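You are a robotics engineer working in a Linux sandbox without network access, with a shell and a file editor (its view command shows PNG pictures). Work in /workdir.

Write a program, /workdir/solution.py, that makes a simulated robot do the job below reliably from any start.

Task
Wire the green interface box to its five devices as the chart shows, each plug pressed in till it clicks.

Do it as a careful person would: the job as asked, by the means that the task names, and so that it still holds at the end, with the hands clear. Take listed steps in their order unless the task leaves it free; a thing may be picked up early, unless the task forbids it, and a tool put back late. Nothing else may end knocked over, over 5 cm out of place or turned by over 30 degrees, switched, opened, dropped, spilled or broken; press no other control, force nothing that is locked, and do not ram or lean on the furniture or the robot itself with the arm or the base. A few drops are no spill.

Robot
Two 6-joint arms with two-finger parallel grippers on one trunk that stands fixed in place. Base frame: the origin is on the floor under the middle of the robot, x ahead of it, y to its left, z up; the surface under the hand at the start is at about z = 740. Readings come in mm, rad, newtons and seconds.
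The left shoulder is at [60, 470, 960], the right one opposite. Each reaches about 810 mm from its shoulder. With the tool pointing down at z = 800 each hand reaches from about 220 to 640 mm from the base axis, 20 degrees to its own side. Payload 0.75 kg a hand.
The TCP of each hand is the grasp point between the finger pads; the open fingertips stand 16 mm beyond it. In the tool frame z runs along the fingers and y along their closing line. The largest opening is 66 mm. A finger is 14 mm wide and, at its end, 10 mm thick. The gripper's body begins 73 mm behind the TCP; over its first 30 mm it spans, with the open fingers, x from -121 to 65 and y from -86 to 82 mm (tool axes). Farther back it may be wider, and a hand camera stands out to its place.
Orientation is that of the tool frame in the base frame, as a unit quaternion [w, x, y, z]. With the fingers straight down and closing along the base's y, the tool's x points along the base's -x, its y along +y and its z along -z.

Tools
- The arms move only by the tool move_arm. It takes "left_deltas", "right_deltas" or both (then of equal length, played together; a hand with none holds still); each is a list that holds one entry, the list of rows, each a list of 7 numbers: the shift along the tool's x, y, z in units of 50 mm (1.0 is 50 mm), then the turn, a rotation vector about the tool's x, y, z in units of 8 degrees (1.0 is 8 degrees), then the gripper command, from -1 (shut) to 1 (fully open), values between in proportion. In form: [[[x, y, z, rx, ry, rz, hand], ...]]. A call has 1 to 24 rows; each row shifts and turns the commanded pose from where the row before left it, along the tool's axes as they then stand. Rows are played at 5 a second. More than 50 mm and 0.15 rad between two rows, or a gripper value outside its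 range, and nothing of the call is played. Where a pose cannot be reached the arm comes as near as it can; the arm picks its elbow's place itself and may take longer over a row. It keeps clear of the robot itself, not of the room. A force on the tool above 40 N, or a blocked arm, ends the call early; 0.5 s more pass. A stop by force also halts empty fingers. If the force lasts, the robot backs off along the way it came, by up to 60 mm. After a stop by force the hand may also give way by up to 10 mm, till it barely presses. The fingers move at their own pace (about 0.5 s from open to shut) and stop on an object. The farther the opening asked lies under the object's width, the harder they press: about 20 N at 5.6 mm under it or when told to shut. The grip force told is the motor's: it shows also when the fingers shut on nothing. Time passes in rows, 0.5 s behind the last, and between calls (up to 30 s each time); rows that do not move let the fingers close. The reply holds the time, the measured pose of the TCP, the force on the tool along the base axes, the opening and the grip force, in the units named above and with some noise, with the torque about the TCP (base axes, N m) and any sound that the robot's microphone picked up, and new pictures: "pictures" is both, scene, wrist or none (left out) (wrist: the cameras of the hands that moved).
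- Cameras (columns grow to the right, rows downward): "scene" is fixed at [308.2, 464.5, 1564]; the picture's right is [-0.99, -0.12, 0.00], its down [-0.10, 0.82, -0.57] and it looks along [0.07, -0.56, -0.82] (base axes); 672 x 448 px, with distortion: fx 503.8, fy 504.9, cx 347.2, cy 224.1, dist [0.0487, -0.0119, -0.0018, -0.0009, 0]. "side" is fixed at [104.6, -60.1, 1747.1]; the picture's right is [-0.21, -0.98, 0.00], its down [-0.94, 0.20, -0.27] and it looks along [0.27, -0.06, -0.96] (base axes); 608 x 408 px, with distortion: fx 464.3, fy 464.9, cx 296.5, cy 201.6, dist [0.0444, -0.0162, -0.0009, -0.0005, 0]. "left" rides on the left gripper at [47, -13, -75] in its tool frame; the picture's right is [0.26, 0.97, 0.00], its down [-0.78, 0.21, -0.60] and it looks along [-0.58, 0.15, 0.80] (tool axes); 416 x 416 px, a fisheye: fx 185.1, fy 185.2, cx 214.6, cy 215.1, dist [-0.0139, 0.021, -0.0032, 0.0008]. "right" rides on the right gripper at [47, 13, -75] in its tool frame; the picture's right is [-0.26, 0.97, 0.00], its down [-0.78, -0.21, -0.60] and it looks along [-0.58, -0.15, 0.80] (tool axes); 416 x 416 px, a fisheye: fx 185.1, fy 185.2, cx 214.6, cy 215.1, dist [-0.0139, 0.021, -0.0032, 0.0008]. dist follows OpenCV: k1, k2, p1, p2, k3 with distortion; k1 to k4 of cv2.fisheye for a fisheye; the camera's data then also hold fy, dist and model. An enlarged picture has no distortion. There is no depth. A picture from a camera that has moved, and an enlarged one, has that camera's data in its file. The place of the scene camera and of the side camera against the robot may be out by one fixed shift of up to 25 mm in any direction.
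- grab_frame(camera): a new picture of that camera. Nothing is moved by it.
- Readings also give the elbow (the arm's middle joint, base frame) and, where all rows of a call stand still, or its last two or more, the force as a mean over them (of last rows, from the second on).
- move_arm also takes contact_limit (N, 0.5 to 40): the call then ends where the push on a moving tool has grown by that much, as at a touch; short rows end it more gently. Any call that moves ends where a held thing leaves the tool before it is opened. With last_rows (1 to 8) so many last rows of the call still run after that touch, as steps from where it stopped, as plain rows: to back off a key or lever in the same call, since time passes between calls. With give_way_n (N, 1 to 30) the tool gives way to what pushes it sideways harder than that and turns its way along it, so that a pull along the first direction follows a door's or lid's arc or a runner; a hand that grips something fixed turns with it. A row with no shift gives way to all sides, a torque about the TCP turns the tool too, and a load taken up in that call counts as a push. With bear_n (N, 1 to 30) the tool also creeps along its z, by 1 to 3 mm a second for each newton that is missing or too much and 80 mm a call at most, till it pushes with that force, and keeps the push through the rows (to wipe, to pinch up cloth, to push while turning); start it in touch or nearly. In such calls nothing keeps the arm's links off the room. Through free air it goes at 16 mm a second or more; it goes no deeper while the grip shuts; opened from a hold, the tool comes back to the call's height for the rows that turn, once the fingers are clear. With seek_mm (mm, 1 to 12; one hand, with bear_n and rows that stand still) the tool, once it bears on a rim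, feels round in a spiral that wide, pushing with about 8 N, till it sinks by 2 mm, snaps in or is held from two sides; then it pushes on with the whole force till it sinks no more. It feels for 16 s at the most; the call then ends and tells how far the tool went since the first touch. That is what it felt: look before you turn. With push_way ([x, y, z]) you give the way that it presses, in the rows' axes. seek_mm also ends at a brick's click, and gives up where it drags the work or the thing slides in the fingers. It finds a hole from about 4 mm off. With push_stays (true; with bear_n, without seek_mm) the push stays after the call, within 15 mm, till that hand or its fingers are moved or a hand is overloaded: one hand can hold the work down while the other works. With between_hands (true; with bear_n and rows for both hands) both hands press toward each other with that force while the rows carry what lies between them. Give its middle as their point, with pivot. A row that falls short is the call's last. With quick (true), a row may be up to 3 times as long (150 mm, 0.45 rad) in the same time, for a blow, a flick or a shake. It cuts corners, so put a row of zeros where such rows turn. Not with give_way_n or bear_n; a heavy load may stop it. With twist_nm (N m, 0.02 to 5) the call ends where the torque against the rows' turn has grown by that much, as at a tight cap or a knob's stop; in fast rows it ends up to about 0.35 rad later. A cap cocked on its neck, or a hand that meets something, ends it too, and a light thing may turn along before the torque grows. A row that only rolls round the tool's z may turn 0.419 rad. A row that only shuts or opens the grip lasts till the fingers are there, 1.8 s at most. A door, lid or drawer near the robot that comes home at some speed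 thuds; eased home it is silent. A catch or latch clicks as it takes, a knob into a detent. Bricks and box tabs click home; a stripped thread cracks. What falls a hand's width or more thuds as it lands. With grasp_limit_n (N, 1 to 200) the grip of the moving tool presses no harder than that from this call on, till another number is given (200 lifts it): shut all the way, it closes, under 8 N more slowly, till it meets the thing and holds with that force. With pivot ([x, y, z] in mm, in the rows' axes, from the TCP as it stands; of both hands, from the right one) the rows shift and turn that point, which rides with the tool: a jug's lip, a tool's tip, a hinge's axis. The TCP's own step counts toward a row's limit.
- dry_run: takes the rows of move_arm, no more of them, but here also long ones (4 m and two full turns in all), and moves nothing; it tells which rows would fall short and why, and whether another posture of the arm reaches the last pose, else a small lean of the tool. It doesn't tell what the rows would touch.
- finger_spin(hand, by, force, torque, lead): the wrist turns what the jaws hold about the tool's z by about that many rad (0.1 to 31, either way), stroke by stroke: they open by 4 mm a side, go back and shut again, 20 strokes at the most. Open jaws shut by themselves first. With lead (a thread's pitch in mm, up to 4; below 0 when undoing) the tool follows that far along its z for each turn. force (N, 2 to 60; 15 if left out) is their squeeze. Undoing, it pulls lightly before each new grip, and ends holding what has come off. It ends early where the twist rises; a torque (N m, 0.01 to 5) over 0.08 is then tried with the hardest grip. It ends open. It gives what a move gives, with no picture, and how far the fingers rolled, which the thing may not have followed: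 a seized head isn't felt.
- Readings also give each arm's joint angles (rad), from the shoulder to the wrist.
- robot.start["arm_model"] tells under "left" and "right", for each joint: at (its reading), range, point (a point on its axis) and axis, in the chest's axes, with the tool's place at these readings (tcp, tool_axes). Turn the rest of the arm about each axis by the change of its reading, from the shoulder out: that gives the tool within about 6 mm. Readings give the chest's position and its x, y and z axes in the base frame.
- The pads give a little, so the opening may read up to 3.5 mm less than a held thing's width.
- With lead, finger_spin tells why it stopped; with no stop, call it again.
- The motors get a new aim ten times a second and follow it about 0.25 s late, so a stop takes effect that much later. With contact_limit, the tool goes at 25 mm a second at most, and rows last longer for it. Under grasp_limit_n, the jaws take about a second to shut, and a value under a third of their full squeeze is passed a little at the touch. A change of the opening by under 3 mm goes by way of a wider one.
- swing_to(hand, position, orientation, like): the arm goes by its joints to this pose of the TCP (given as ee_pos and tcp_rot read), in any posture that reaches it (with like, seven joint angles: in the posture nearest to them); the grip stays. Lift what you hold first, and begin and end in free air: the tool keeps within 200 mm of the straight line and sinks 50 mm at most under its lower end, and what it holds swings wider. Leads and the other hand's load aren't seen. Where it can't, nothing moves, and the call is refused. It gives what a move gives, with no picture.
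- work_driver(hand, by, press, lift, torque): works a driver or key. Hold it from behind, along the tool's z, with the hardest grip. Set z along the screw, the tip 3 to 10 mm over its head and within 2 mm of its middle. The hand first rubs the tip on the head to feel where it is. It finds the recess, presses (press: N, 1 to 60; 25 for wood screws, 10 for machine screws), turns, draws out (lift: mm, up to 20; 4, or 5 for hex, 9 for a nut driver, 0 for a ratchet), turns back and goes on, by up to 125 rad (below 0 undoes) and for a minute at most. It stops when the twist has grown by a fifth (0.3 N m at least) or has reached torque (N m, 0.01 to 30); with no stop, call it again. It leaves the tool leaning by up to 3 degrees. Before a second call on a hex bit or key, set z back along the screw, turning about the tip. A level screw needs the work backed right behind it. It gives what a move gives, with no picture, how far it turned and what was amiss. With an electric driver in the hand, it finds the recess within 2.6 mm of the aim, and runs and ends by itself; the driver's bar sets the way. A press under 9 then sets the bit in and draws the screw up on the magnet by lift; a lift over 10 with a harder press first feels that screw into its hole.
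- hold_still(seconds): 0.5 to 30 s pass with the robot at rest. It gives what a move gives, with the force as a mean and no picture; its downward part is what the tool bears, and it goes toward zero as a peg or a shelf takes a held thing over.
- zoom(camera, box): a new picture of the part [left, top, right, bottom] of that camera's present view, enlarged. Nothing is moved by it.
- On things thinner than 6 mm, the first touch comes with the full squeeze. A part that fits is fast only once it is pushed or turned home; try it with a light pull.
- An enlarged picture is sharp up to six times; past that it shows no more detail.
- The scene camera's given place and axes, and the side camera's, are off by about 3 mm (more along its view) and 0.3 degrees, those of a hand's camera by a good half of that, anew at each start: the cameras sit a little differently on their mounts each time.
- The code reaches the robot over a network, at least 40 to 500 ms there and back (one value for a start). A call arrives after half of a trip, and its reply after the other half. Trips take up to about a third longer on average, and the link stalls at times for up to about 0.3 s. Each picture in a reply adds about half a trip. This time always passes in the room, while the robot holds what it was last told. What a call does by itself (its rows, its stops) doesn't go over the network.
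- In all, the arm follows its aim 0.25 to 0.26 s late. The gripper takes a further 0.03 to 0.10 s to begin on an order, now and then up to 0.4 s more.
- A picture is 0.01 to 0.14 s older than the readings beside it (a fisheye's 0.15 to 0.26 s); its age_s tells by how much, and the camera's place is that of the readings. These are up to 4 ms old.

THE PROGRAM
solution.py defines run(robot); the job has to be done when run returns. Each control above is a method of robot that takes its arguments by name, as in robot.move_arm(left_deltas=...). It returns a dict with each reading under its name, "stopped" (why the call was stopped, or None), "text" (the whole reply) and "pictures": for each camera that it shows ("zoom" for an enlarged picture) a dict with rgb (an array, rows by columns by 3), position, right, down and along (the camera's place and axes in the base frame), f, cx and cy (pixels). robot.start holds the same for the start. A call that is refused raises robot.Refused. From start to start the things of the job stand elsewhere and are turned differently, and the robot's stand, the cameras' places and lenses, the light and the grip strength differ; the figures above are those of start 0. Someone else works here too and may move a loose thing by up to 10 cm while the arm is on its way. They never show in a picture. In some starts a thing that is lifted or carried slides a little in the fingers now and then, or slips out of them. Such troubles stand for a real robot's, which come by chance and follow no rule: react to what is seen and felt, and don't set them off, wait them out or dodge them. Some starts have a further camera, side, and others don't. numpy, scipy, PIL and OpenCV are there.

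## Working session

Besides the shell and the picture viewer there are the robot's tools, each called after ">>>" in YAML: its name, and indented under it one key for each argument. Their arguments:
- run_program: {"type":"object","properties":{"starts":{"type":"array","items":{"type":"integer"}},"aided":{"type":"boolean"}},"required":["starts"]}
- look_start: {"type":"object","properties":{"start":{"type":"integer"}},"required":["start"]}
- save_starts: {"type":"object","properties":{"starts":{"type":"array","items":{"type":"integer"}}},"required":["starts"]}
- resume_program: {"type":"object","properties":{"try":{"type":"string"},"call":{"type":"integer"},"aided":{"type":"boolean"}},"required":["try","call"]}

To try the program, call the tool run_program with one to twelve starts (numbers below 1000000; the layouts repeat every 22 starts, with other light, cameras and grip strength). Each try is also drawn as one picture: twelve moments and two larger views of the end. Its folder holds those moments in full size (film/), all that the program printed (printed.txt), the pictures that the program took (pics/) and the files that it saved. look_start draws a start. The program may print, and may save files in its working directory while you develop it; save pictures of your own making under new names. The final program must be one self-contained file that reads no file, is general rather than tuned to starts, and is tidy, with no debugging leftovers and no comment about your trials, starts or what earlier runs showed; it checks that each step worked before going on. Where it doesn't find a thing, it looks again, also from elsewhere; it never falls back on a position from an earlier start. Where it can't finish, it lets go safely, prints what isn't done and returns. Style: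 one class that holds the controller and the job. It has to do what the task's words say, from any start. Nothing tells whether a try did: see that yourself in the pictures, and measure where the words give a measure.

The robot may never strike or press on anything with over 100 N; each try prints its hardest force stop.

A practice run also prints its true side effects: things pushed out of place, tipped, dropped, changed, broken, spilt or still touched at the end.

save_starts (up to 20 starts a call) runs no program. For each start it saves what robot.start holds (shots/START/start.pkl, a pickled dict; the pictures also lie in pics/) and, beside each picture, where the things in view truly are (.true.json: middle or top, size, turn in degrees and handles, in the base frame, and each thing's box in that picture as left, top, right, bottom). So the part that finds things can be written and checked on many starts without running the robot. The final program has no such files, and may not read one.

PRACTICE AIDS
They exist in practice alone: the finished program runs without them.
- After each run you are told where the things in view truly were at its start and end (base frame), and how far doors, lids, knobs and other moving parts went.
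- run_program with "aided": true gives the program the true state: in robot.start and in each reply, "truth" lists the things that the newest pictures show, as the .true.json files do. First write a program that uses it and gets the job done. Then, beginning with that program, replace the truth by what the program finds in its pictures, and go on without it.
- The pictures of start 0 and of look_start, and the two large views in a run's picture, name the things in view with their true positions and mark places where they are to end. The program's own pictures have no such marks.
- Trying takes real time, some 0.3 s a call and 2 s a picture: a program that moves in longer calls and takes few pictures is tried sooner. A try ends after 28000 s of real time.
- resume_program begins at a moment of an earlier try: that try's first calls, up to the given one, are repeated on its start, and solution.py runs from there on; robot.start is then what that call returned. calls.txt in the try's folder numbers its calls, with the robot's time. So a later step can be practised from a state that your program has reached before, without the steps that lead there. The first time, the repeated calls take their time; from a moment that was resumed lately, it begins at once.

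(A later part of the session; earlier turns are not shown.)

```bash
cd /workdir; cat src/b_vision.py
```

```text
# ---------------------------------------------------------------- finding things in a picture

def project(picture, points):
    rays = points - picture['position']
    x, y, z = rays @ picture['right'], rays @ picture['down'], rays @ picture['along']
    k = picture.get('dist')
    if picture.get('model') == 'fisheye':
        radius = np.hypot(x, y) + 1e-9
        angle = np.arctan2(radius, z)
        scale = angle * np.polyval([*k[::-1], 1], angle ** 2) / radius
    elif k is not None:
        scale = np.polyval([k[1], k[0], 1], (x * x + y * y) / z ** 2) / z
    else:
        scale = 1 / z
    return np.stack([picture['cx'] + picture['f'] * x * scale,
                     picture['cy'] + picture.get('fy', picture['f']) * y * scale], -1)


def camera_pose(picture):
    axes = np.array([picture['right'], picture['down'], picture['along']]).T
    return pose(Rotation.from_matrix(axes).as_matrix(), picture['position'])


def taken_from(picture, camera):
    """The same picture with its camera at another pose."""
    return dict(picture, right=camera[:3, 0], down=camera[:3, 1], along=camera[:3, 2], position=camera[:3, 3])


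def sample(image, pixels):
    maps = pixels.astype(np.float32).reshape(-1, pixels.shape[-2], 2)
    values = cv2.remap(image, maps[..., 0], maps[..., 1], cv2.INTER_LINEAR, borderMode=cv2.BORDER_REPLICATE)
    return values.reshape(pixels.shape[:-1] + image.shape[2:])


def inside(picture, pixels):
    rows, columns = picture['rgb'].shape[:2]
    return ((pixels > 1) & (pixels < [columns - 2, rows - 2])).all(-1)


def onto_level(eye, point, height):
    """Where the line of sight through a point meets a level plane."""
    return eye + (point - eye) * (height - eye[2]) / (point[2] - eye[2])


def top_view(picture, centre, half, step):
    """A level patch as if seen from above: its points, their colours and which are in view."""
    xs, ys = (centre[i] + np.arange(-half[i], half[i], step) for i in (0, 1))
    points = np.stack(np.broadcast_arrays(xs[:, None], ys[None], centre[2]), -1)
    pixels, rays = project(picture, points), points - picture['position']
    seen = (rays @ picture['along'] > 0.47 * norm(rays, axis=2)) & inside(picture, pixels)
    return points, sample(picture['rgb'].astype(np.float32), pixels), seen


def grey_of(pixels):
    """The colour of the pale, dull background, against which all other colours are judged."""
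    level = pixels.mean(1)
    pale = pixels[(level >= 0.6 * np.percentile(level, 90)) & (pixels.min(1) >= 0.6 * pixels.max(1))]
    return np.median(pale if len(pale) else pixels, 0)


def colour_maps(image, grey):
    """For each colour name, how well each pixel bears it out (0 to 1)."""
    relative = ((image + 4) / (grey + 4)).astype(np.float32)
    hue, saturation, value = np.moveaxis(cv2.cvtColor(relative, cv2.COLOR_RGB2HSV), 2, 0)
    vivid = ramp(saturation, 0.2, 0.45) * ramp(value, 0.15, 0.3)
    maps = {name: vivid * ramp(abs((hue - middle + 180) % 360 - 180), 1.3 * width, 0.8 * width)
            for name, (middle, width) in HUE.items()}
    maps['black'] = ramp(value, 0.72, 0.45) * np.maximum(ramp(saturation, 0.5, 0.3), ramp(value, 0.3, 0.15))
    maps['dark'] = ramp(value, 0.85, 0.5) * np.maximum(ramp(saturation, 0.6, 0.4), ramp(value, 0.35, 0.2))
    maps['white'] = ramp(value, 0.7, 0.95) * ramp(saturation, 0.4, 0.25)
    return maps


def peaks(score, apart, least):
    """Indices of the local maxima of a map, best first."""
    top = (score >= cv2.dilate(score, np.ones((2 * apart + 1,) * 2))) & (score > least)
    return sorted(zip(*np.nonzero(top)), key=lambda index: -score[index])


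def round_about(image, radius, count=8):
    """Copies of an image, each holding the values at one spot on a circle round every pixel."""
    turns = np.arange(count) * 2 * np.pi / count
    return np.array([np.roll(image, (round(radius * np.cos(t)), round(radius * np.sin(t))), (0, 1)) for t in turns])


def ring_map(image, seen):
    """How much each pixel of a top view (1 mm a pixel) looks like the hole of a free socket."""
    grey = cv2.GaussianBlur(image.mean(2), (0, 0), 1.0)
    ring = np.sort(round_about(grey, 7.7, 12), 0)
    even = ramp(ring[1] / (ring[-2] + 1), 0.35, 0.7)
    hole = np.maximum(grey, round_about(grey, 2).mean(0))
    return np.maximum(ring[1] - hole, 0) / (ring[1] + 30) * even * round_about(seen, 10).all(0)


def find_sockets(picture, centre, half):
    """The free sockets in a picture, told apart by what surrounds them: name -> (score, place)."""
    points, image, seen = top_view(picture, centre, half, 1.0)
    if seen.sum() < 1000:
        return {}
    score, maps = ring_map(image, seen), colour_maps(image, grey_of(image[seen]))
    rings = peaks(score, 10, 0.2)[:25]
    rim = {name: np.sort(round_about(maps[name], 14, 12), 0)[3:].mean(0) for name in ('red', 'blue', 'black', 'white')}
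    pale = [ring for ring in rings if rim['white'][ring] > 0.5]
    found = dict(zip(PORTS, port_row(pale, score)))

    def area(values, ring, ahead, aside):
        row, column = ring
        return values[max(row + ahead[0], 0):row + ahead[1], max(column - aside, 0):column + aside].sum()

    brass = np.maximum(maps['orange'], maps['yellow'])
    for ring in rings:
        dome = area(maps['orange'], ring, (10, 100), 70) > 500
        looks = {'crash sensor': rim['red'][ring], 'wire sensor': rim['blue'][ring],
                 'warning lamp' if dome else 'gas valve': rim['black'][ring]}
        name = max(looks, key=looks.get)
        if looks[name] > 0.4 and (name != 'gas valve' or area(brass, ring, (-60, 25), 35) > 15):
            found.setdefault(name, ring)
    for ring in pale:
        apart = abs(np.array(list(found.values())).reshape(-1, 2) - ring)
        in_row = ((apart[:, 0] < 22) & (apart[:, 1] < 140)).any() and (apart.max(1) > 60).all()
        if in_row and score[ring] > 0.28 and area(brass, ring, (-60, 0), 35) > 15:
            found.setdefault('flow switch', ring)
    return {name: (score[ring], onto_level(picture['position'], points[ring], BENCH + SOCKET_HEIGHT[name]))
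            for name, ring in found.items()}


def find_socket_again(picture, name, row, plugged):
    """Likely places of one socket, judged also by the pattern it forms with its neighbours.

    row: the expected places of those sockets; plugged: the colours of the plugs that sit in some.
    """
    reach, middle = 30, row[name]
    _, image, seen = top_view(picture, middle, (130, 250), 1.0)
    if seen.sum() < 1000:
        return []
    rings, maps = ring_map(image, seen), colour_maps(image, grey_of(image[seen]))
    seen = round_about(seen, 10).all(0)

    def around(values, point):
        spot = (onto_level(picture['position'], point, middle[2]) - middle)[:2] + [130, 250]
        return cv2.getRectSubPix(values.astype(np.float32), (2 * reach + 1,) * 2, (float(spot[1]), float(spot[0])))

    shifts = np.stack(np.meshgrid(*[np.arange(-reach, reach + 1)] * 2, indexing='ij'), -1)
    own = around(rings, middle)
    total = np.minimum(own, 0.4) * 2.5 - (norm(shifts, axis=2) / 30) ** 2
    for other, point in row.items():
        if other in plugged:
            point, evidence = point + 20 * UP, cv2.blur(maps[plugged[other]], (9, 9))
        else:
            evidence = np.minimum(rings, 0.4) * 2.5
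        if other != name:
            total += around((cv2.dilate(evidence, np.ones((13, 13))) - 0.4) * seen, point)
    spots = sorted(peaks(own, 4, 0.08), key=lambda spot: -total[spot] - own[spot])
    return [middle + flat(shifts[spot]) for spot in spots if total[spot] > total[spots[0]] - 0.8][:3]


def port_row(rings, score):
    """The five evenly spaced rings that stand out best, from left to right as the robot sees them."""
    best, best_score = [], 0
    for first in rings:
        for last in rings:
            span = np.subtract(last, first)
            if abs(norm(span) / (4 * PORT_PITCH) - 1) < 0.2 and span[1] < -abs(span[0]):
                slots = first + np.outer(np.arange(5) / 4, span)
                gaps = norm(slots[:, None] - np.array(rings), axis=2)
                row = [rings[i] for i in gaps.argmin(1)]
                weakest = min(score[ring] for ring in row)
                if gaps.min(1).max() < 6 and weakest > best_score:
                    best, best_score = row, weakest
    return best


def find_plugs(picture, colours, centre, half, step=1.5):
    """Plugs lying at about the height of `centre`: colour -> [(score, tip, direction)], best first."""
    points, image, seen = top_view(picture, centre, half, step)
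    found = {colour: [] for colour in colours}
    if seen.sum() < 500:
        return found
    maps = colour_maps(image, grey_of(image[seen]))
    maps['yellow'] = np.maximum(maps['yellow'], 0.7 * maps['orange'])
    pad = int(45 / step)
    turns = np.arange(0, 360, 7.5) * DEG
    cos, sin = np.cos(turns) / step, np.sin(turns) / step

    def padded(values):
        return np.pad(cv2.GaussianBlur((values * seen).astype(np.float32), (0, 0), 1.2 / step), pad)

    def at(values, spots):
        return np.mean([values[pad + rows[:, None] + np.rint(s * cos - t * sin).astype(int),
                               pad + columns[:, None] + np.rint(s * sin + t * cos).astype(int)] for s, t in spots], 0)

    dark = padded(maps['dark'])
    for colour in colours:
        body, other = padded(maps[colour]), padded(1 - maps[colour])
        rows, columns = np.nonzero(cv2.blur(maps[colour] * seen, (int(12 / step),) * 2) > 0.6)
        if not len(rows):
            continue
        collar = [(16, -3), (16, 0), (16, 3)]
        score = (at(body, [(s, t) for s in (-9, -3, 3, 8) for t in (-4.5, 0, 4.5)])
                 * np.minimum(*(at(other, [(s, t) for s in (-12, -4, 4, 11)]) for t in (12, -12)))
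                 * at(other, collar) * (1 - 0.5 * at(dark, collar))
                 * (0.25 + 0.75 * at(dark, [(25, 0), (27, 0), (29, 0)]))
                 * (1 - 0.6 * at(dark, [(39, 0), (28, 10), (28, -10)]))
                 * (0.5 + 0.5 * at(body, [(-15, 0), (-24, 0)])))
        best = score.max(1)
        while best.max() > 0.15 and len(found[colour]) < 4:
            i = best.argmax()
            direction = heading(turns[score[i].argmax()])
            found[colour].append((float(best[i]), points[rows[i], columns[i]] + 32.5 * direction, direction))
            best[np.hypot(rows - rows[i], columns - columns[i]) * step < 25] = 0
    return found


# ---------------------------------------------------------------- measuring things by their edges
# An outline is (points, tangents, tints): a tint is the colour change expected across the edge,
# toward its left, or zeros where any change will do.

def seen_from(axis, toward):
    """Two directions across an axis, the first one facing the viewer."""
    front = unit(across(toward, axis))
    return front, np.cross(axis, front)


def arc(centre, front, side, radius, turns, tint):
    turns = np.asarray(turns)[:, None]
    return (centre + radius * (front * np.cos(turns) + side * np.sin(turns)),
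            side * np.cos(turns) - front * np.sin(turns), np.tile(tint, (len(turns), 1)))


def plug_outline(tip, axis, eye, colour):
    tint, dark, anything = np.array(TINT[colour]), np.array(TINT['black']), np.zeros(3)
    front, side = seen_from(axis, eye - tip)
    parts = []
    for start, end, r0, r1, count, key in ((1.5, NOSE_END - 1.5, NOSE_RADIUS, NOSE_RADIUS, 10, dark),
                                           (NOSE_END + 1, COLLAR_END - 1, COLLAR_RADIUS, COLLAR_RADIUS, 6, anything),
                                           (COLLAR_END + 2, BODY_END - 1, BODY_RADIUS, BODY_RADIUS, 8, tint),
                                           (BODY_END, TAIL_END, BODY_RADIUS, TAIL_RADIUS, 6, tint)):
        share = (np.arange(count)[:, None] + 0.5) / count
        near = np.clip((r0 + (r1 - r0) * ((tip - eye) @ axis - start) / (end - start)) / ((eye - tip) @ front), -.9, .9)
        for way in (1, -1):
            out = front * near + way * side * np.sqrt(1 - near ** 2)
            line = out * (r1 - r0) - axis * (end - start)
            parts.append((tip - start * axis + r0 * out + share * line,
                          np.tile(way * unit(line), (count, 1)), np.tile(key, (count, 1))))
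    for at, radius, turns, key in ((0, NOSE_RADIUS - 0.7, np.linspace(-1.1, 1.1, 6), dark),
                                   (NOSE_END, COLLAR_RADIUS - 0.3, np.linspace(-.45, .45, 6), -dark),
                                   (NOSE_END, COLLAR_RADIUS - 0.3, [-1.15, -.95, -.75, .75, .95, 1.15], anything),
                                   (COLLAR_END, COLLAR_RADIUS, np.linspace(-1.2, 1.2, 14), tint),
                                   (TAIL_END, TAIL_RADIUS, np.linspace(-1.1, 1.1, 4), anything)):
        parts.append(arc(tip - at * axis, front, side, radius, turns, key))
    return [np.vstack(column) for column in zip(*parts)]


def ring_outline(centre, normal, eye):
    front, side = seen_from(normal, eye - centre)
    turns, anything = np.arange(40) * np.pi / 20, np.zeros(3)
    parts = [arc(centre, front, side, RING_RADIUS, turns, anything),
             arc(centre, front, side, HOLE_RADIUS, turns[::2], anything),
             arc(centre - RING_HEIGHT * normal, front, side, RING_RADIUS, np.linspace(-1.3, 1.3, 14), anything)]
    return [np.vstack(column) for column in zip(*parts)]


def behind_plug(points, eye, tip, axis):
    """Which points a plug hides from the eye."""
    along = np.arange(0, TAIL_END, 1.5)
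    balls = tip - np.outer(along, axis) - eye
    rays = (points - eye) / norm(points - eye, axis=1, keepdims=True)
    depth = rays @ balls.T
    gap = np.sqrt(np.maximum((balls ** 2).sum(1) - depth ** 2, 0))
    radius = np.where(along < NOSE_END + 3, NOSE_RADIUS, COLLAR_RADIUS) + 0.7
    return ((gap < radius) & (along > 1) & (depth < norm(points - eye, axis=1)[:, None] + 3)).any(1)


def edge_strength(picture, pixels, normals, tints, blur):
    cache = picture.setdefault('gradients', {})
    if blur not in cache:
        tone = cv2.GaussianBlur(np.sqrt(picture['rgb'].astype(np.float32) + 12), (0, 0), blur)
        cache[blur] = [cv2.Sobel(tone, cv2.CV_32F, i, 1 - i, borderType=cv2.BORDER_REPLICATE)
                       * (2.5 * np.hypot(blur, 0.7) / 8) for i in (1, 0)]
    gx, gy = (sample(gradient, pixels) for gradient in cache[blur])
    nx, ny = normals[:, :1].astype(np.float32), normals[:, 1:].astype(np.float32)
    normal, along = gx * nx + gy * ny, gx * ny - gy * nx
    size = np.sqrt((normal ** 2).mean(-1))
    squareness = size ** 2 / (size ** 2 + 2 * (along ** 2).mean(-1) + 1e-6)
    strength = np.where(tints.any(1), (normal * tints.astype(np.float32)).sum(-1), size)
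    return np.maximum(strength, 0) * squareness * inside(picture, pixels)


def linearised(picture, outline, x):
    """An outline in the picture: pixels, normals, tangents, tints, and pixels per unit of x."""
    points, tangents, tints = outline(x)
    pixels = project(picture, points)
    tangents = project(picture, points + 0.2 * tangents) - pixels
    tangents /= norm(tangents, axis=1, keepdims=True) + 1e-9
    slopes = np.stack([(project(picture, outline(x + step)[0]) - pixels) / 0.01 for step in np.eye(len(x)) * 0.01])
    return pixels, np.c_[-tangents[:, 1], tangents[:, 0]], tangents, tints, slopes


def rough_fits(picture, outline, spread, keep=4):
    """A few distinct guesses for the outline's parameters, by a random search from coarse to fine."""
    random = np.random.default_rng(0)
    pixels, normals, _, tints, slopes = linearised(picture, outline, 0 * spread)
    outward = (slopes * normals).sum(2)
    metric = outward @ outward.T / len(pixels)
    guesses = random.normal(size=(3000, len(spread))) * spread
    for blur in (4, 2, 1.2):
        if blur < 4:
            scatter = inv(metric / (1.2 * blur) ** 2 + np.diag((0.6 * spread) ** -2))
            noise = random.multivariate_normal(0 * spread, scatter, 39 * len(guesses))
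            guesses = np.vstack([guesses, np.repeat(guesses, 39, 0) + noise])
        strength = edge_strength(picture, pixels + np.tensordot(guesses, slopes, 1), normals, tints, blur)
        score = (strength / (strength + 0.5)).mean(1) - 0.004 * ((guesses / spread) ** 2).sum(1)
        guesses = guesses[np.argsort(-score)[:40]]
    kept = []
    for guess in guesses:
        if len(kept) < keep and all((guess - other) @ metric @ (guess - other) > 4 for other in kept):
            kept.append(guess)
    return kept


def refined_fit(picture, outline, x, spread):
    """Draw an outline onto the nearest edges. Gives its parameters and the share of it borne out."""
    for reach in (4, 3, 2, 2):
        pixels, normals, tangents, tints, slopes = linearised(picture, outline, x)
        slopes, offsets = (slopes * normals).sum(2).T, np.arange(-reach - 0.5, reach + 0.6, 0.5)
        profile = sum(edge_strength(picture, pixels + normals * offsets[:, None, None] + k * tangents,
                                    normals, tints, 0.9) for k in (-1.5, 0, 1.5)).T / 3
        middle = profile[:, 1:-1]
        merit = ((middle >= profile[:, 2:]) & (middle > profile[:, :-2])) * np.sqrt(middle)
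        best = (merit * np.exp(-0.5 * (offsets[1:-1] / (0.8 * reach)) ** 2)).argmax(1) + 1
        before, top, after = (profile[np.arange(len(best)), best + k] for k in (-1, 0, 1))
        hit = merit.max(1) > 0
        miss = offsets[best] + hit * 0.25 * (before - after) / np.minimum(before - 2 * top + after, -1e-6)
        trust, change = hit * ramp(top, 0.08, 0.55), 0 * x
        for scale in (0.6, 0.4, 0.3, 0.3):
            weight = trust / (1 + ((miss - slopes @ change) / (scale * reach)) ** 2) ** 2 / 0.5
            change = np.linalg.solve(slopes.T @ (slopes * weight[:, None]) + np.diag(spread ** -2),
                                     slopes.T @ (weight * miss) - x / spread ** 2)
        x = x + change
    return x, float(np.mean(trust * np.exp(-0.5 * ((miss - slopes @ change) / 0.8) ** 2)))


def fit_shape(picture, shape, point, axis, spread, pivot=0.0, visible=None):
    """Refine the place and axis of a round shape. Gives both, and the quality of the fit (0 to 1).

    spread: how far off they may be: across the line of sight, along it, and in degrees toward the
    viewer and sideways. The shape is taken to turn about a point `pivot` back along its axis.
    """
    eye, middle = picture['position'], point - pivot * axis
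    sight = unit(middle - eye)
    front, side = seen_from(axis, -sight)
    shifts, turns = np.array([side, np.cross(sight, side), sight]), np.array([front, side]) * DEG
    spread = np.array([spread[0], *spread], float)

    def state(x):
        new_axis = unit(axis + x[3:] @ turns)
        return middle + x[:3] @ shifts + pivot * new_axis, new_axis

    def outline(x):
        return [column[mask] for column in shape(*state(x), eye)]

    points = shape(point, axis, eye)[0]
    mask = inside(picture, project(picture, points)) & (visible(points) if visible else True)
    if mask.sum() < 20:
        return point, axis, 0.0
    fits = [refined_fit(picture, outline, guess, spread) for guess in rough_fits(picture, outline, spread)]
    x, quality = max(fits, key=lambda fit: fit[1] - 0.003 * ((fit[0] / spread) ** 2).sum())
    return *state(x), quality


def fit_plug(picture, colour, tip, axis, spread, visible=None):
    return fit_shape(picture, lambda *view: plug_outline(*view, colour), tip, axis, spread, 26.0, visible)


def fit_ring(picture, centre, normal, spread, visible=None):
    return fit_shape(picture, ring_outline, centre, normal, spread, 0.0, visible)
```

```bash
cd /workdir; sed -n 1,380p src/c_job.py
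```

```text
# ---------------------------------------------------------------- the controller and the job

class Wiring:
    """Drives the two arms and wires the box. A step that fails raises RuntimeError and is tried again."""

    def __init__(self, robot):
        self.robot = robot
        self.state = robot.start
        self.aim = {hand: self.read_pose(hand) for hand in SIDE}
        self.opening = dict.fromkeys(SIDE, 66.0)
        self.lens = {hand: robot.start['pictures'][hand] for hand in SIDE}
        self.mount = {hand: inv(self.read_pose(hand)) @ camera_pose(self.lens[hand]) for hand in SIDE}
        self.zero = {hand: np.zeros(6) for hand in SIDE}        # true joint angles less their readings
        self.way = {hand: np.ones(6) for hand in SIDE}          # each joint's last direction
        self.lag = {hand: np.zeros(6) for hand in SIDE}         # and how far it then trailed its command
        self.bias = {hand: [] for hand in SIDE}                 # how far off its hole an entered nose seemed
        self.hand = 'left'      # the hand at work
        self.parked = set()
        self.holds = {}         # hand -> (tip, axis) of the plug in it, in tool axes
        self.sounds = set()
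        self.sockets = {}       # name -> place
        self.leads = {}         # colour -> (port, device)
        self.loose = {}         # colour -> [(score, tip, direction)] as last seen
        self.plugged = {}       # socket name -> colour
        self.setbacks = {}      # colour -> failed steps
        self.misses = []        # grasps that failed: (tip, hand, style)
        self.tried = []         # approaches that were used: (socket name, yaw)
        self.front = 0.0        # x up to which the bench is known to reach toward the robot

    @property
    def held(self):
        return self.holds[self.hand]

    # ------------------------------------------------------------ readings and pictures

    def call(self, control, **arguments):
        try:
            reply = getattr(self.robot, control)(**arguments)
        except self.robot.Refused as refusal:
            raise RuntimeError(f'{control} was refused: {refusal}') from refusal
        if 'left_ee_pos' in reply:
            self.state = reply
        for line in reply['text'].splitlines():
            self.sounds.update(sound for sound in ('snap', 'click', 'pop') if 'heard' in line and sound in line)
        return reply

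    def read_pose(self, hand):
        w, x, y, z = self.state[f'{hand}_tcp_rot']
        return pose(Rotation.from_quat([x, y, z, w]).as_matrix(), self.state[f'{hand}_ee_pos'])

    def joints(self, hand, read=None):
        """The true joint angles that go with a pose as the robot reads it, by default the present one."""
        read = self.read_pose(hand) if read is None else read
        return posture_near(hand, read, np.delete(self.state[f'{hand}_joint angles'], 2)) + self.zero[hand]

    def command(self, hand):
        return self.joints(hand, self.aim[hand])

    def tool(self):
        return forward(self.hand, self.joints(self.hand))

    def gripping(self):
        return self.opening[self.hand] == 0 and 10 < self.state[f'{self.hand}_gripper_width'] < 17

    def take(self, control, **arguments):
        """A picture from the working hand, with the joint angles at which it was taken."""
        hand = self.hand
        picture, = self.call(control, camera=hand, **arguments)['pictures'].values()
        q = self.joints(hand, camera_pose(picture) @ inv(self.mount[hand]))
        return dict(taken_from(picture, forward(hand, q) @ self.mount[hand]), hand=hand, joints=q)

    def zoom(self, point, radius):
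        """An enlarged picture of what lies round a point."""
        view = taken_from(self.lens[self.hand], self.tool() @ self.mount[self.hand])
        half = int(np.clip(view['f'] * radius / norm(point - view['position']), 34, 100))
        size = np.array(view['rgb'].shape[1::-1])
        column, row = np.clip(project(view, point), half, size - 1 - half).astype(int).tolist()
        return self.take('zoom', box=[column - half, row - half, column + half, row + half])

    # ------------------------------------------------------------ moving

    def reach(self, hand, tools):
        """The postures along a short way, their least leeway, and the wrist's least bend."""
        first = postures(hand, tools[0])[0]
        stages = np.array([posture_near(hand, tool, first) for tool in tools])
        read = stages - self.zero[hand]
        nearest = min(place(forward(hand, q), HAND_OUTLINE)[:, 0].min() for q in read)
        room = min((read - JOINT_LOW).min(), (JOINT_HIGH - read).min(), read[:, 2].min() - 0.4,
                   1.6 - abs(stages - first).max(), (nearest - STAND_FRONT) / 100)
        return stages, room, read[:, 4].min()

    def move(self, hands, control, **arguments):
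        self.parked -= set(hands)
        stopped = self.call(control, **arguments)['stopped']
        if stopped:
            self.aim.update({hand: self.read_pose(hand) for hand in hands})
            raise RuntimeError(f'the arm was {stopped}')

    def rows(self, hand, commands):
        """The rows that lead an arm's command through the given postures."""
        rows = []
        for q in commands:
            goal = forward(hand, q - self.zero[hand])
            step = inv(self.aim[hand]) @ goal
            turn = rotation_vector(step[:3, :3])
            count = int(max(norm(step[:3, 3]) / 45, norm(turn) / 0.14)) + 1
            for i in range(count):
                shift = rotation(turn * i / count).T @ step[:3, 3] / count
                rows.append(np.r_[shift / 50, turn / count / (8 * DEG), self.opening[hand] / 33 - 1].tolist())
            self.aim[hand] = goal
        return rows

    def play(self, paths):
        """Play paths of postures, one for each hand that moves and all of one length."""
        rows = {f'{hand}_deltas': self.rows(hand, path) for hand, path in paths.items()}
        for first in range(0, max(map(len, rows.values())), 24):
            self.move(paths, 'move_arm', **{name: [part[first:first + 24]] for name, part in rows.items()})

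    def fingers(self, opening):
        self.opening[self.hand] = opening
        self.play({self.hand: [self.command(self.hand)] * 3})

    def note_lag(self, hand, before, want):
        """Note how far the joints that went the way they should trail their command."""
        q = self.joints(hand)
        moved = (q - before) * want * LEVER > 0.6
        self.way[hand] = np.where(moved, want, self.way[hand])
        self.lag[hand] = np.where(moved, self.command(hand) - q, self.lag[hand])

    def use(self, hand):
        """Make this the working hand. The other one is parked unless it holds a plug."""
        other, = set(SIDE) - {hand}
        if other not in self.holds:
            self.park(other)
        self.hand = hand

    def park(self, hand):
        if hand not in self.parked:
            self.swing(hand, self.view_posture(hand, [270, 440 * SIDE[hand], 1070], 30))
            self.parked.add(hand)

    def swing(self, hand, q):
        """Go through free air to a posture."""
        before, read = self.joints(hand), q - self.zero[hand]
        goal = forward(hand, read)
        x, y, z, w = Rotation.from_matrix(goal[:3, :3]).as_quat().tolist()
        self.move([hand], 'swing_to', hand=hand, position=goal[:3, 3].tolist(), orientation=[w, x, y, z],
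                  like=np.insert(read, 2, 0).tolist())
        self.aim[hand] = goal
        self.note_lag(hand, before, np.sign(q - before) * (abs(q - before) > 0.04))

    def backed_off(self, hand, q):
        """The posture a little way behind another one, along the fingers."""
        tool = forward(hand, q)
        for back in (80, 40):
            stages, room, bend = self.reach(hand, (tool, shifted(tool, -back * tool[:3, 2])))
            if room > 0.03 and bend > 0.12:
                return stages[-1]
        return q

    def route(self, hand, end):
        """The corners of a plug's way to a posture: well in front of the sockets, tilting in its lead's plane."""
        start = self.command(hand)
        first, last = self.backed_off(hand, start), self.backed_off(hand, end)
        halfway = (first + last) / 2
        lying, upright = sorted((forward(hand, q) for q in (first, last)), key=lambda tool: tool[2, 2])
        middle = np.clip((lying[:3, 3] + upright[:3, 3]) / 2, [0, -999, BENCH + 150], [self.row_x() - 160, 999, 9999])
        turn = (yaw_of(upright) - yaw_of(lying) + np.pi) % (2 * np.pi) - np.pi
        shares = (0.2, 0.45, 0.7) if upright[2, 2] - lying[2, 2] > 0.2 else ()
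        for axes in [facing(yaw_of(lying) + share * turn, 32 * DEG) for share in shares] + [forward(hand, halfway)[:3, :3]]:
            (via,), room, bend = self.reach(hand, [pose(axes, middle)])
            if room > 0.1 and bend > 0.3 and abs(via - halfway).max() < 1.7:
                return np.array([start, first, via, last, end])
        return np.array([start, first, halfway, last, end])

    def carry(self, ends):
        """Take the held plugs to their postures, in step if there are two."""
        routes = {hand: self.route(hand, end) for hand, end in ends.items()}
        lengths = np.max([abs(np.diff(route, axis=0)) @ np.maximum(LEVER / 30, 1 / 0.135) for route in routes.values()], 0)
        self.play({hand: np.vstack([np.linspace(a, b, int(length) + 2)[1:] for a, b, length in zip(route, route[1:], lengths)])
                   for hand, route in routes.items()})
        for hand, (*_, last, end) in routes.items():
            if abs(self.joints(hand) - end).max() > 0.15:
                self.aim.update({hand: self.read_pose(hand) for hand in ends})
                raise RuntimeError(f'the {hand} arm has fallen short')
            self.note_lag(hand, last, np.sign(end - last) * (abs(end - last) > 0.04))

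    def steer(self, goal, pace=15.0, touching=False):
        """Bring the tool to a pose, leading each joint by what its friction swallows."""
        hand, q, here = self.hand, self.joints(self.hand), self.tool()
        step, lag = posture_near(hand, goal, q) - q, self.command(hand) - q
        reverses = np.sign(step) != self.way[hand]
        want = np.sign(step) * (abs(step) * LEVER > np.where(reverses, 0.6, 0.15))
        needed = self.lag[hand] + reverses * want * DEAD_BAND
        lead = lag + 0.85 * want * np.maximum(want * (needed - lag), 0)
        turn, shift = rotation_vector(here[:3, :3].T @ goal[:3, :3]), goal[:3, 3] - here[:3, 3]
        count = int(max(norm(shift) / pace, norm(turn) / 0.08)) + 1
        path = [q]
        for share in np.arange(1, count + 1) / count:
            stage = pose(here[:3, :3] @ rotation(turn * share), here[:3, 3] + share * shift)
            path.append(posture_near(hand, stage, path[-1]))
        self.play({hand: path[1:] + lead})
        if not touching:
            self.note_lag(hand, q, want)

    def shift(self, shift, pace, touching=False):
        self.steer(shifted(self.tool(), shift), pace, touching)

    def relax(self):
        """Take back whatever the arm presses with."""
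        hand = self.hand
        self.play({hand: [self.joints(hand) + self.lag[hand] - 0.5 * self.way[hand] * DEAD_BAND]})

    def view_posture(self, hand, eye, ahead):
        """The posture with the camera at `eye` and the bench `ahead` of it clear of the fingers."""
        axes = facing(0, np.arctan2(eye[2] - BENCH - 30, ahead) + 3 * DEG) @ about_z(15 * DEG * SIDE[hand])
        return postures(hand, pose(axes, eye - axes @ self.mount[hand][:3, 3]))[0]

    # ------------------------------------------------------------ looking about

    def stand_over(self, x, y, ahead):
        self.use('left' if y > 0 else 'right')
        self.swing(self.hand, self.view_posture(self.hand, [x, y, 1035], ahead))

    def look(self, x, y, ahead):
        self.stand_over(x, y, ahead)
        return self.take('grab_frame')

    @staticmethod
    def sockets_in(picture):
        return find_sockets(picture, np.array([530, picture['position'][1], BENCH + 55]), (120, 330))

    @staticmethod
    def plugs_in(picture, colours):
        return find_plugs(picture, colours, np.array([370, picture['position'][1], BENCH + BODY_RADIUS]), (210, 300))

    def calibrate(self, pictures):
        """Find the joints' zero errors that make all pictures agree on where things lie."""
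        marks = []
        for picture in pictures:
            marks.append({name: point for name, (_, point) in self.sockets_in(picture).items()})
            for colour, plugs in self.plugs_in(picture, list(TINT)).items():
                marks[-1].update({(colour, direction[1] > 0): tip - GRIP_AT * direction
                                  for score, tip, direction in plugs[::-1] if score > 0.55})

        def cameras(x):
            zero = dict(zip(SIDE, x.reshape(2, 6) * ZERO_ERROR))
            return [forward(p['hand'], p['joints'] + zero[p['hand']]) @ self.mount[p['hand']] for p in pictures]

        def misfit(x):
            spots = {}
            for picture, camera, seen in zip(pictures, cameras(x), marks):
                change = camera @ inv(camera_pose(picture))
                for name, point in seen.items():
                    spots.setdefault(name, []).append(onto_level(camera[:3, 3], place(change, point), point[2])[:2])
            gaps = [(a - b) / 3 for group in spots.values() for i, a in enumerate(group) for b in group[:i]]
            return np.concatenate([x, *gaps])

        x = np.zeros(12)
        for loss in ('soft_l1', 'cauchy'):
            x = least_squares(misfit, x, loss=loss).x
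        self.zero = dict(zip(SIDE, x.reshape(2, 6) * ZERO_ERROR))
        return [taken_from(picture, camera) for picture, camera in zip(pictures, cameras(x))]

    def survey(self):
        """Look over the bench with both hands and note the sockets and the plugs."""
        views = ((350, 60, 190), (370, 270, 170), (310, 290, 40), (300, 110, 60))
        pictures = self.calibrate([self.look(x, y * side, ahead) for side in (1, -1) for x, y, ahead in views])
        for picture in pictures:
            self.note_plugs(picture, list(TINT))
        self.front = min([plug[1][0] for plugs in self.loose.values() for plug in plugs] + [330])
        merits, more = {}, [(400, 380), (330, 170), (330, -170), (400, -400), (410, -80)]
        while pictures or (more and len(self.sockets) < len(SOCKET_HEIGHT)):
            picture = pictures.pop() if pictures else self.look(*more.pop(), 150)
            found = self.sockets_in(picture)
            for name, (score, point) in found.items():
                middle = found['port 3'][1] if name in PORTS else point
                merit = (0.5 if name in PORTS else min(score, 0.5)) - norm(middle - picture['position']) / 1000
                if merit > merits.get(name, -9):
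                    merits[name], self.sockets[name] = merit, point

    def read_chart(self):
        middle = self.sockets['port 3']
        self.stand_over(middle[0] - 170, min(middle[1] - 60, -60), 1200)
        self.take('grab_frame')
        self.zoom(middle + [190, 0, 70], 999)
        self.leads = {'red': ('port 1', 'crash sensor'), 'yellow': ('port 2', 'gas valve'),
                      'blue': ('port 3', 'wire sensor'), 'black': ('port 4', 'warning lamp'),
                      'green': ('port 5', 'flow switch')}

    def free_ends(self, colour):
        return [name for name in self.leads[colour] if name not in self.plugged]

    def row_x(self):
        return np.median([point[0] for point in self.sockets.values()])

    def note_plugs(self, picture, colours, least=0.45):
        """Update the loose plugs from a picture of the bench."""
        eye = picture['position']
        for colour, plugs in self.plugs_in(picture, colours).items():
            seated = [self.sockets[name] + 25 * UP for name in self.plugged if self.plugged[name] == colour]
            fresh = [(score - norm(tip - eye) / 2000, tip, direction) for score, tip, direction in plugs if score > least
                     and all(angle_between(tip - 30 * direction - eye, point - eye) > 5 * DEG for point in seated)]
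            merged = []
            for plug in sorted(fresh + self.loose.get(colour, []), key=lambda plug: -plug[0]):
                if all(norm(plug[1] - other[1]) > 80 for other in merged):
                    merged.append(plug)
            self.loose[colour] = merged[:2 - len(seated)]

    def search(self, colour):
        """Look where a lead's free plugs were last seen, then elsewhere till they are found."""
        before = [np.clip(abs(tip[1]) - 40, 90, 430) * np.sign(tip[1]) for _, tip, _ in self.loose[colour]]
        others = sorted((280, -280, 90, -90, 430, -430), key=lambda y: min((abs(y - near) for near in before), default=0))
        self.loose[colour] = []
        for least, back, ahead in ((0.45, 235, 40), (0.3, 160, 70)):
            for count, y in enumerate(before + others, 1):
                self.note_plugs(self.look(self.row_x() - back, y, ahead), [colour], least)
                if count >= len(before) and len(self.loose[colour]) == len(self.free_ends(colour)):
                    return
            if self.loose[colour]:
                return
        raise RuntimeError(f'no {colour} plug is in sight')

    # ------------------------------------------------------------ planning

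    def clearance(self, tool):
        """The least gap between the gripper's body and the bench or the things on it."""
        posts = []
        for name, point in self.sockets.items():
            posts.append((point[0] - 11, point[1], 44, point[2]) if name in PORTS else (*point[:2], 28, point[2]))
            if name == 'warning lamp':
                posts.append((point[0] + 40, point[1], 22, point[2] + 50))
            if name in self.plugged:
                posts.append((*point[:2], 8, point[2] + 90))
        posts, points = np.array(posts), place(tool, HAND_OUTLINE)
        beside = norm(points[:, None, :2] - posts[:, :2], axis=2) - posts[:, 2]
        return min(np.maximum(beside, points[:, None, 2] - posts[:, 3]).min(), points[:, 2].min() - BENCH)

    @staticmethod
    def grasp_pose(tip, direction, tilt, lean=0.0, skew=0.0):
        """The fingers astride a lying plug, slanted toward its tip, their ends level with its underside.

        lean tips the hand to one side; skew turns it against the plug, which swings round as the fingers shut.
        """
        yaw = np.arctan2(direction[1], direction[0]) + skew
        axes = rotation(lean * heading(yaw)) @ facing(yaw + np.pi, np.pi / 2 + tilt)
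        return pose(axes, tip - GRIP_AT * direction - 10.5 * axes[:, 2])

    def grasps(self, hand, tip, direction, tilts):
        """Ways to take a plug that have not failed there, best first: (cost, style, posture above it)."""
        out, missed = [], [style for where, who, style in self.misses if who == hand and norm(where - tip) < 25]
        for angles in product(tilts, (0, 8, -8), (0, 17, -17, 34, -34, 50, -50)):
            tilt, lean, skew = style = tuple(np.array(angles) * DEG)
            tool = self.grasp_pose(tip, direction, *style)
            stages, room, bend = self.reach(hand, (tool, shifted(tool, 40 * UP), shifted(tool, -110 * tool[:3, 2])))
            gap, failures = self.clearance(tool), sum(abs(tilt - other[0]) < 7 * DEG for other in missed)
            if room > 0.03 and bend > 0.12 and gap > 4 and failures < 3:
                cost = (4 * abs(lean) + 3 * abs(tilt - 27 * DEG) + 2 * abs(skew) + 2 * skew ** 2 + 2 * ramp(gap, 20, 0)
                        + ramp(room, 0.2, 0) + ramp(bend, 0.4, 0.1) + 2 * missed.count(style))
                out.append((cost, style, stages[-1]))
        return sorted(out, key=cost_of)

    @staticmethod
    def over_socket(point, normal, yaw, held, height):
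        """The tool's pose with the held plug's tip `height` over a socket and its axis in line."""
        tip, axis = held
        axes = facing(yaw, np.arctan2(axis[2], axis[0]))
        axes = align(axes @ axis, -normal) @ axes
        return pose(axes, point + height * normal - axes @ tip)

    def approaches(self, hand, name, held):
        """Ways to come at a socket that leave room for the other hand, best first: (cost, yaw, posture before it)."""
        out, point = [], self.sockets[name]
        for yaw in np.arange(-40, 25, 8) * DEG * SIDE[hand]:
            tool = self.over_socket(point, UP, yaw, held, -NOSE_END)
            stages, room, bend = self.reach(hand, (tool, shifted(tool, 45 * UP), shifted(tool, -70 * tool[:3, 2]),
                                                   shifted(tool, 62 * UP - 28 * heading(yaw))))
            gap = self.clearance(tool)
            if room > 0.1 and bend > 0.2 and gap > 0:
                cost = (2 * yaw ** 2 + 2 * ramp(gap, 20, 0) + ramp(room, 0.4, 0.1) + 2 * ramp(bend, 0.55, 0.2)
```

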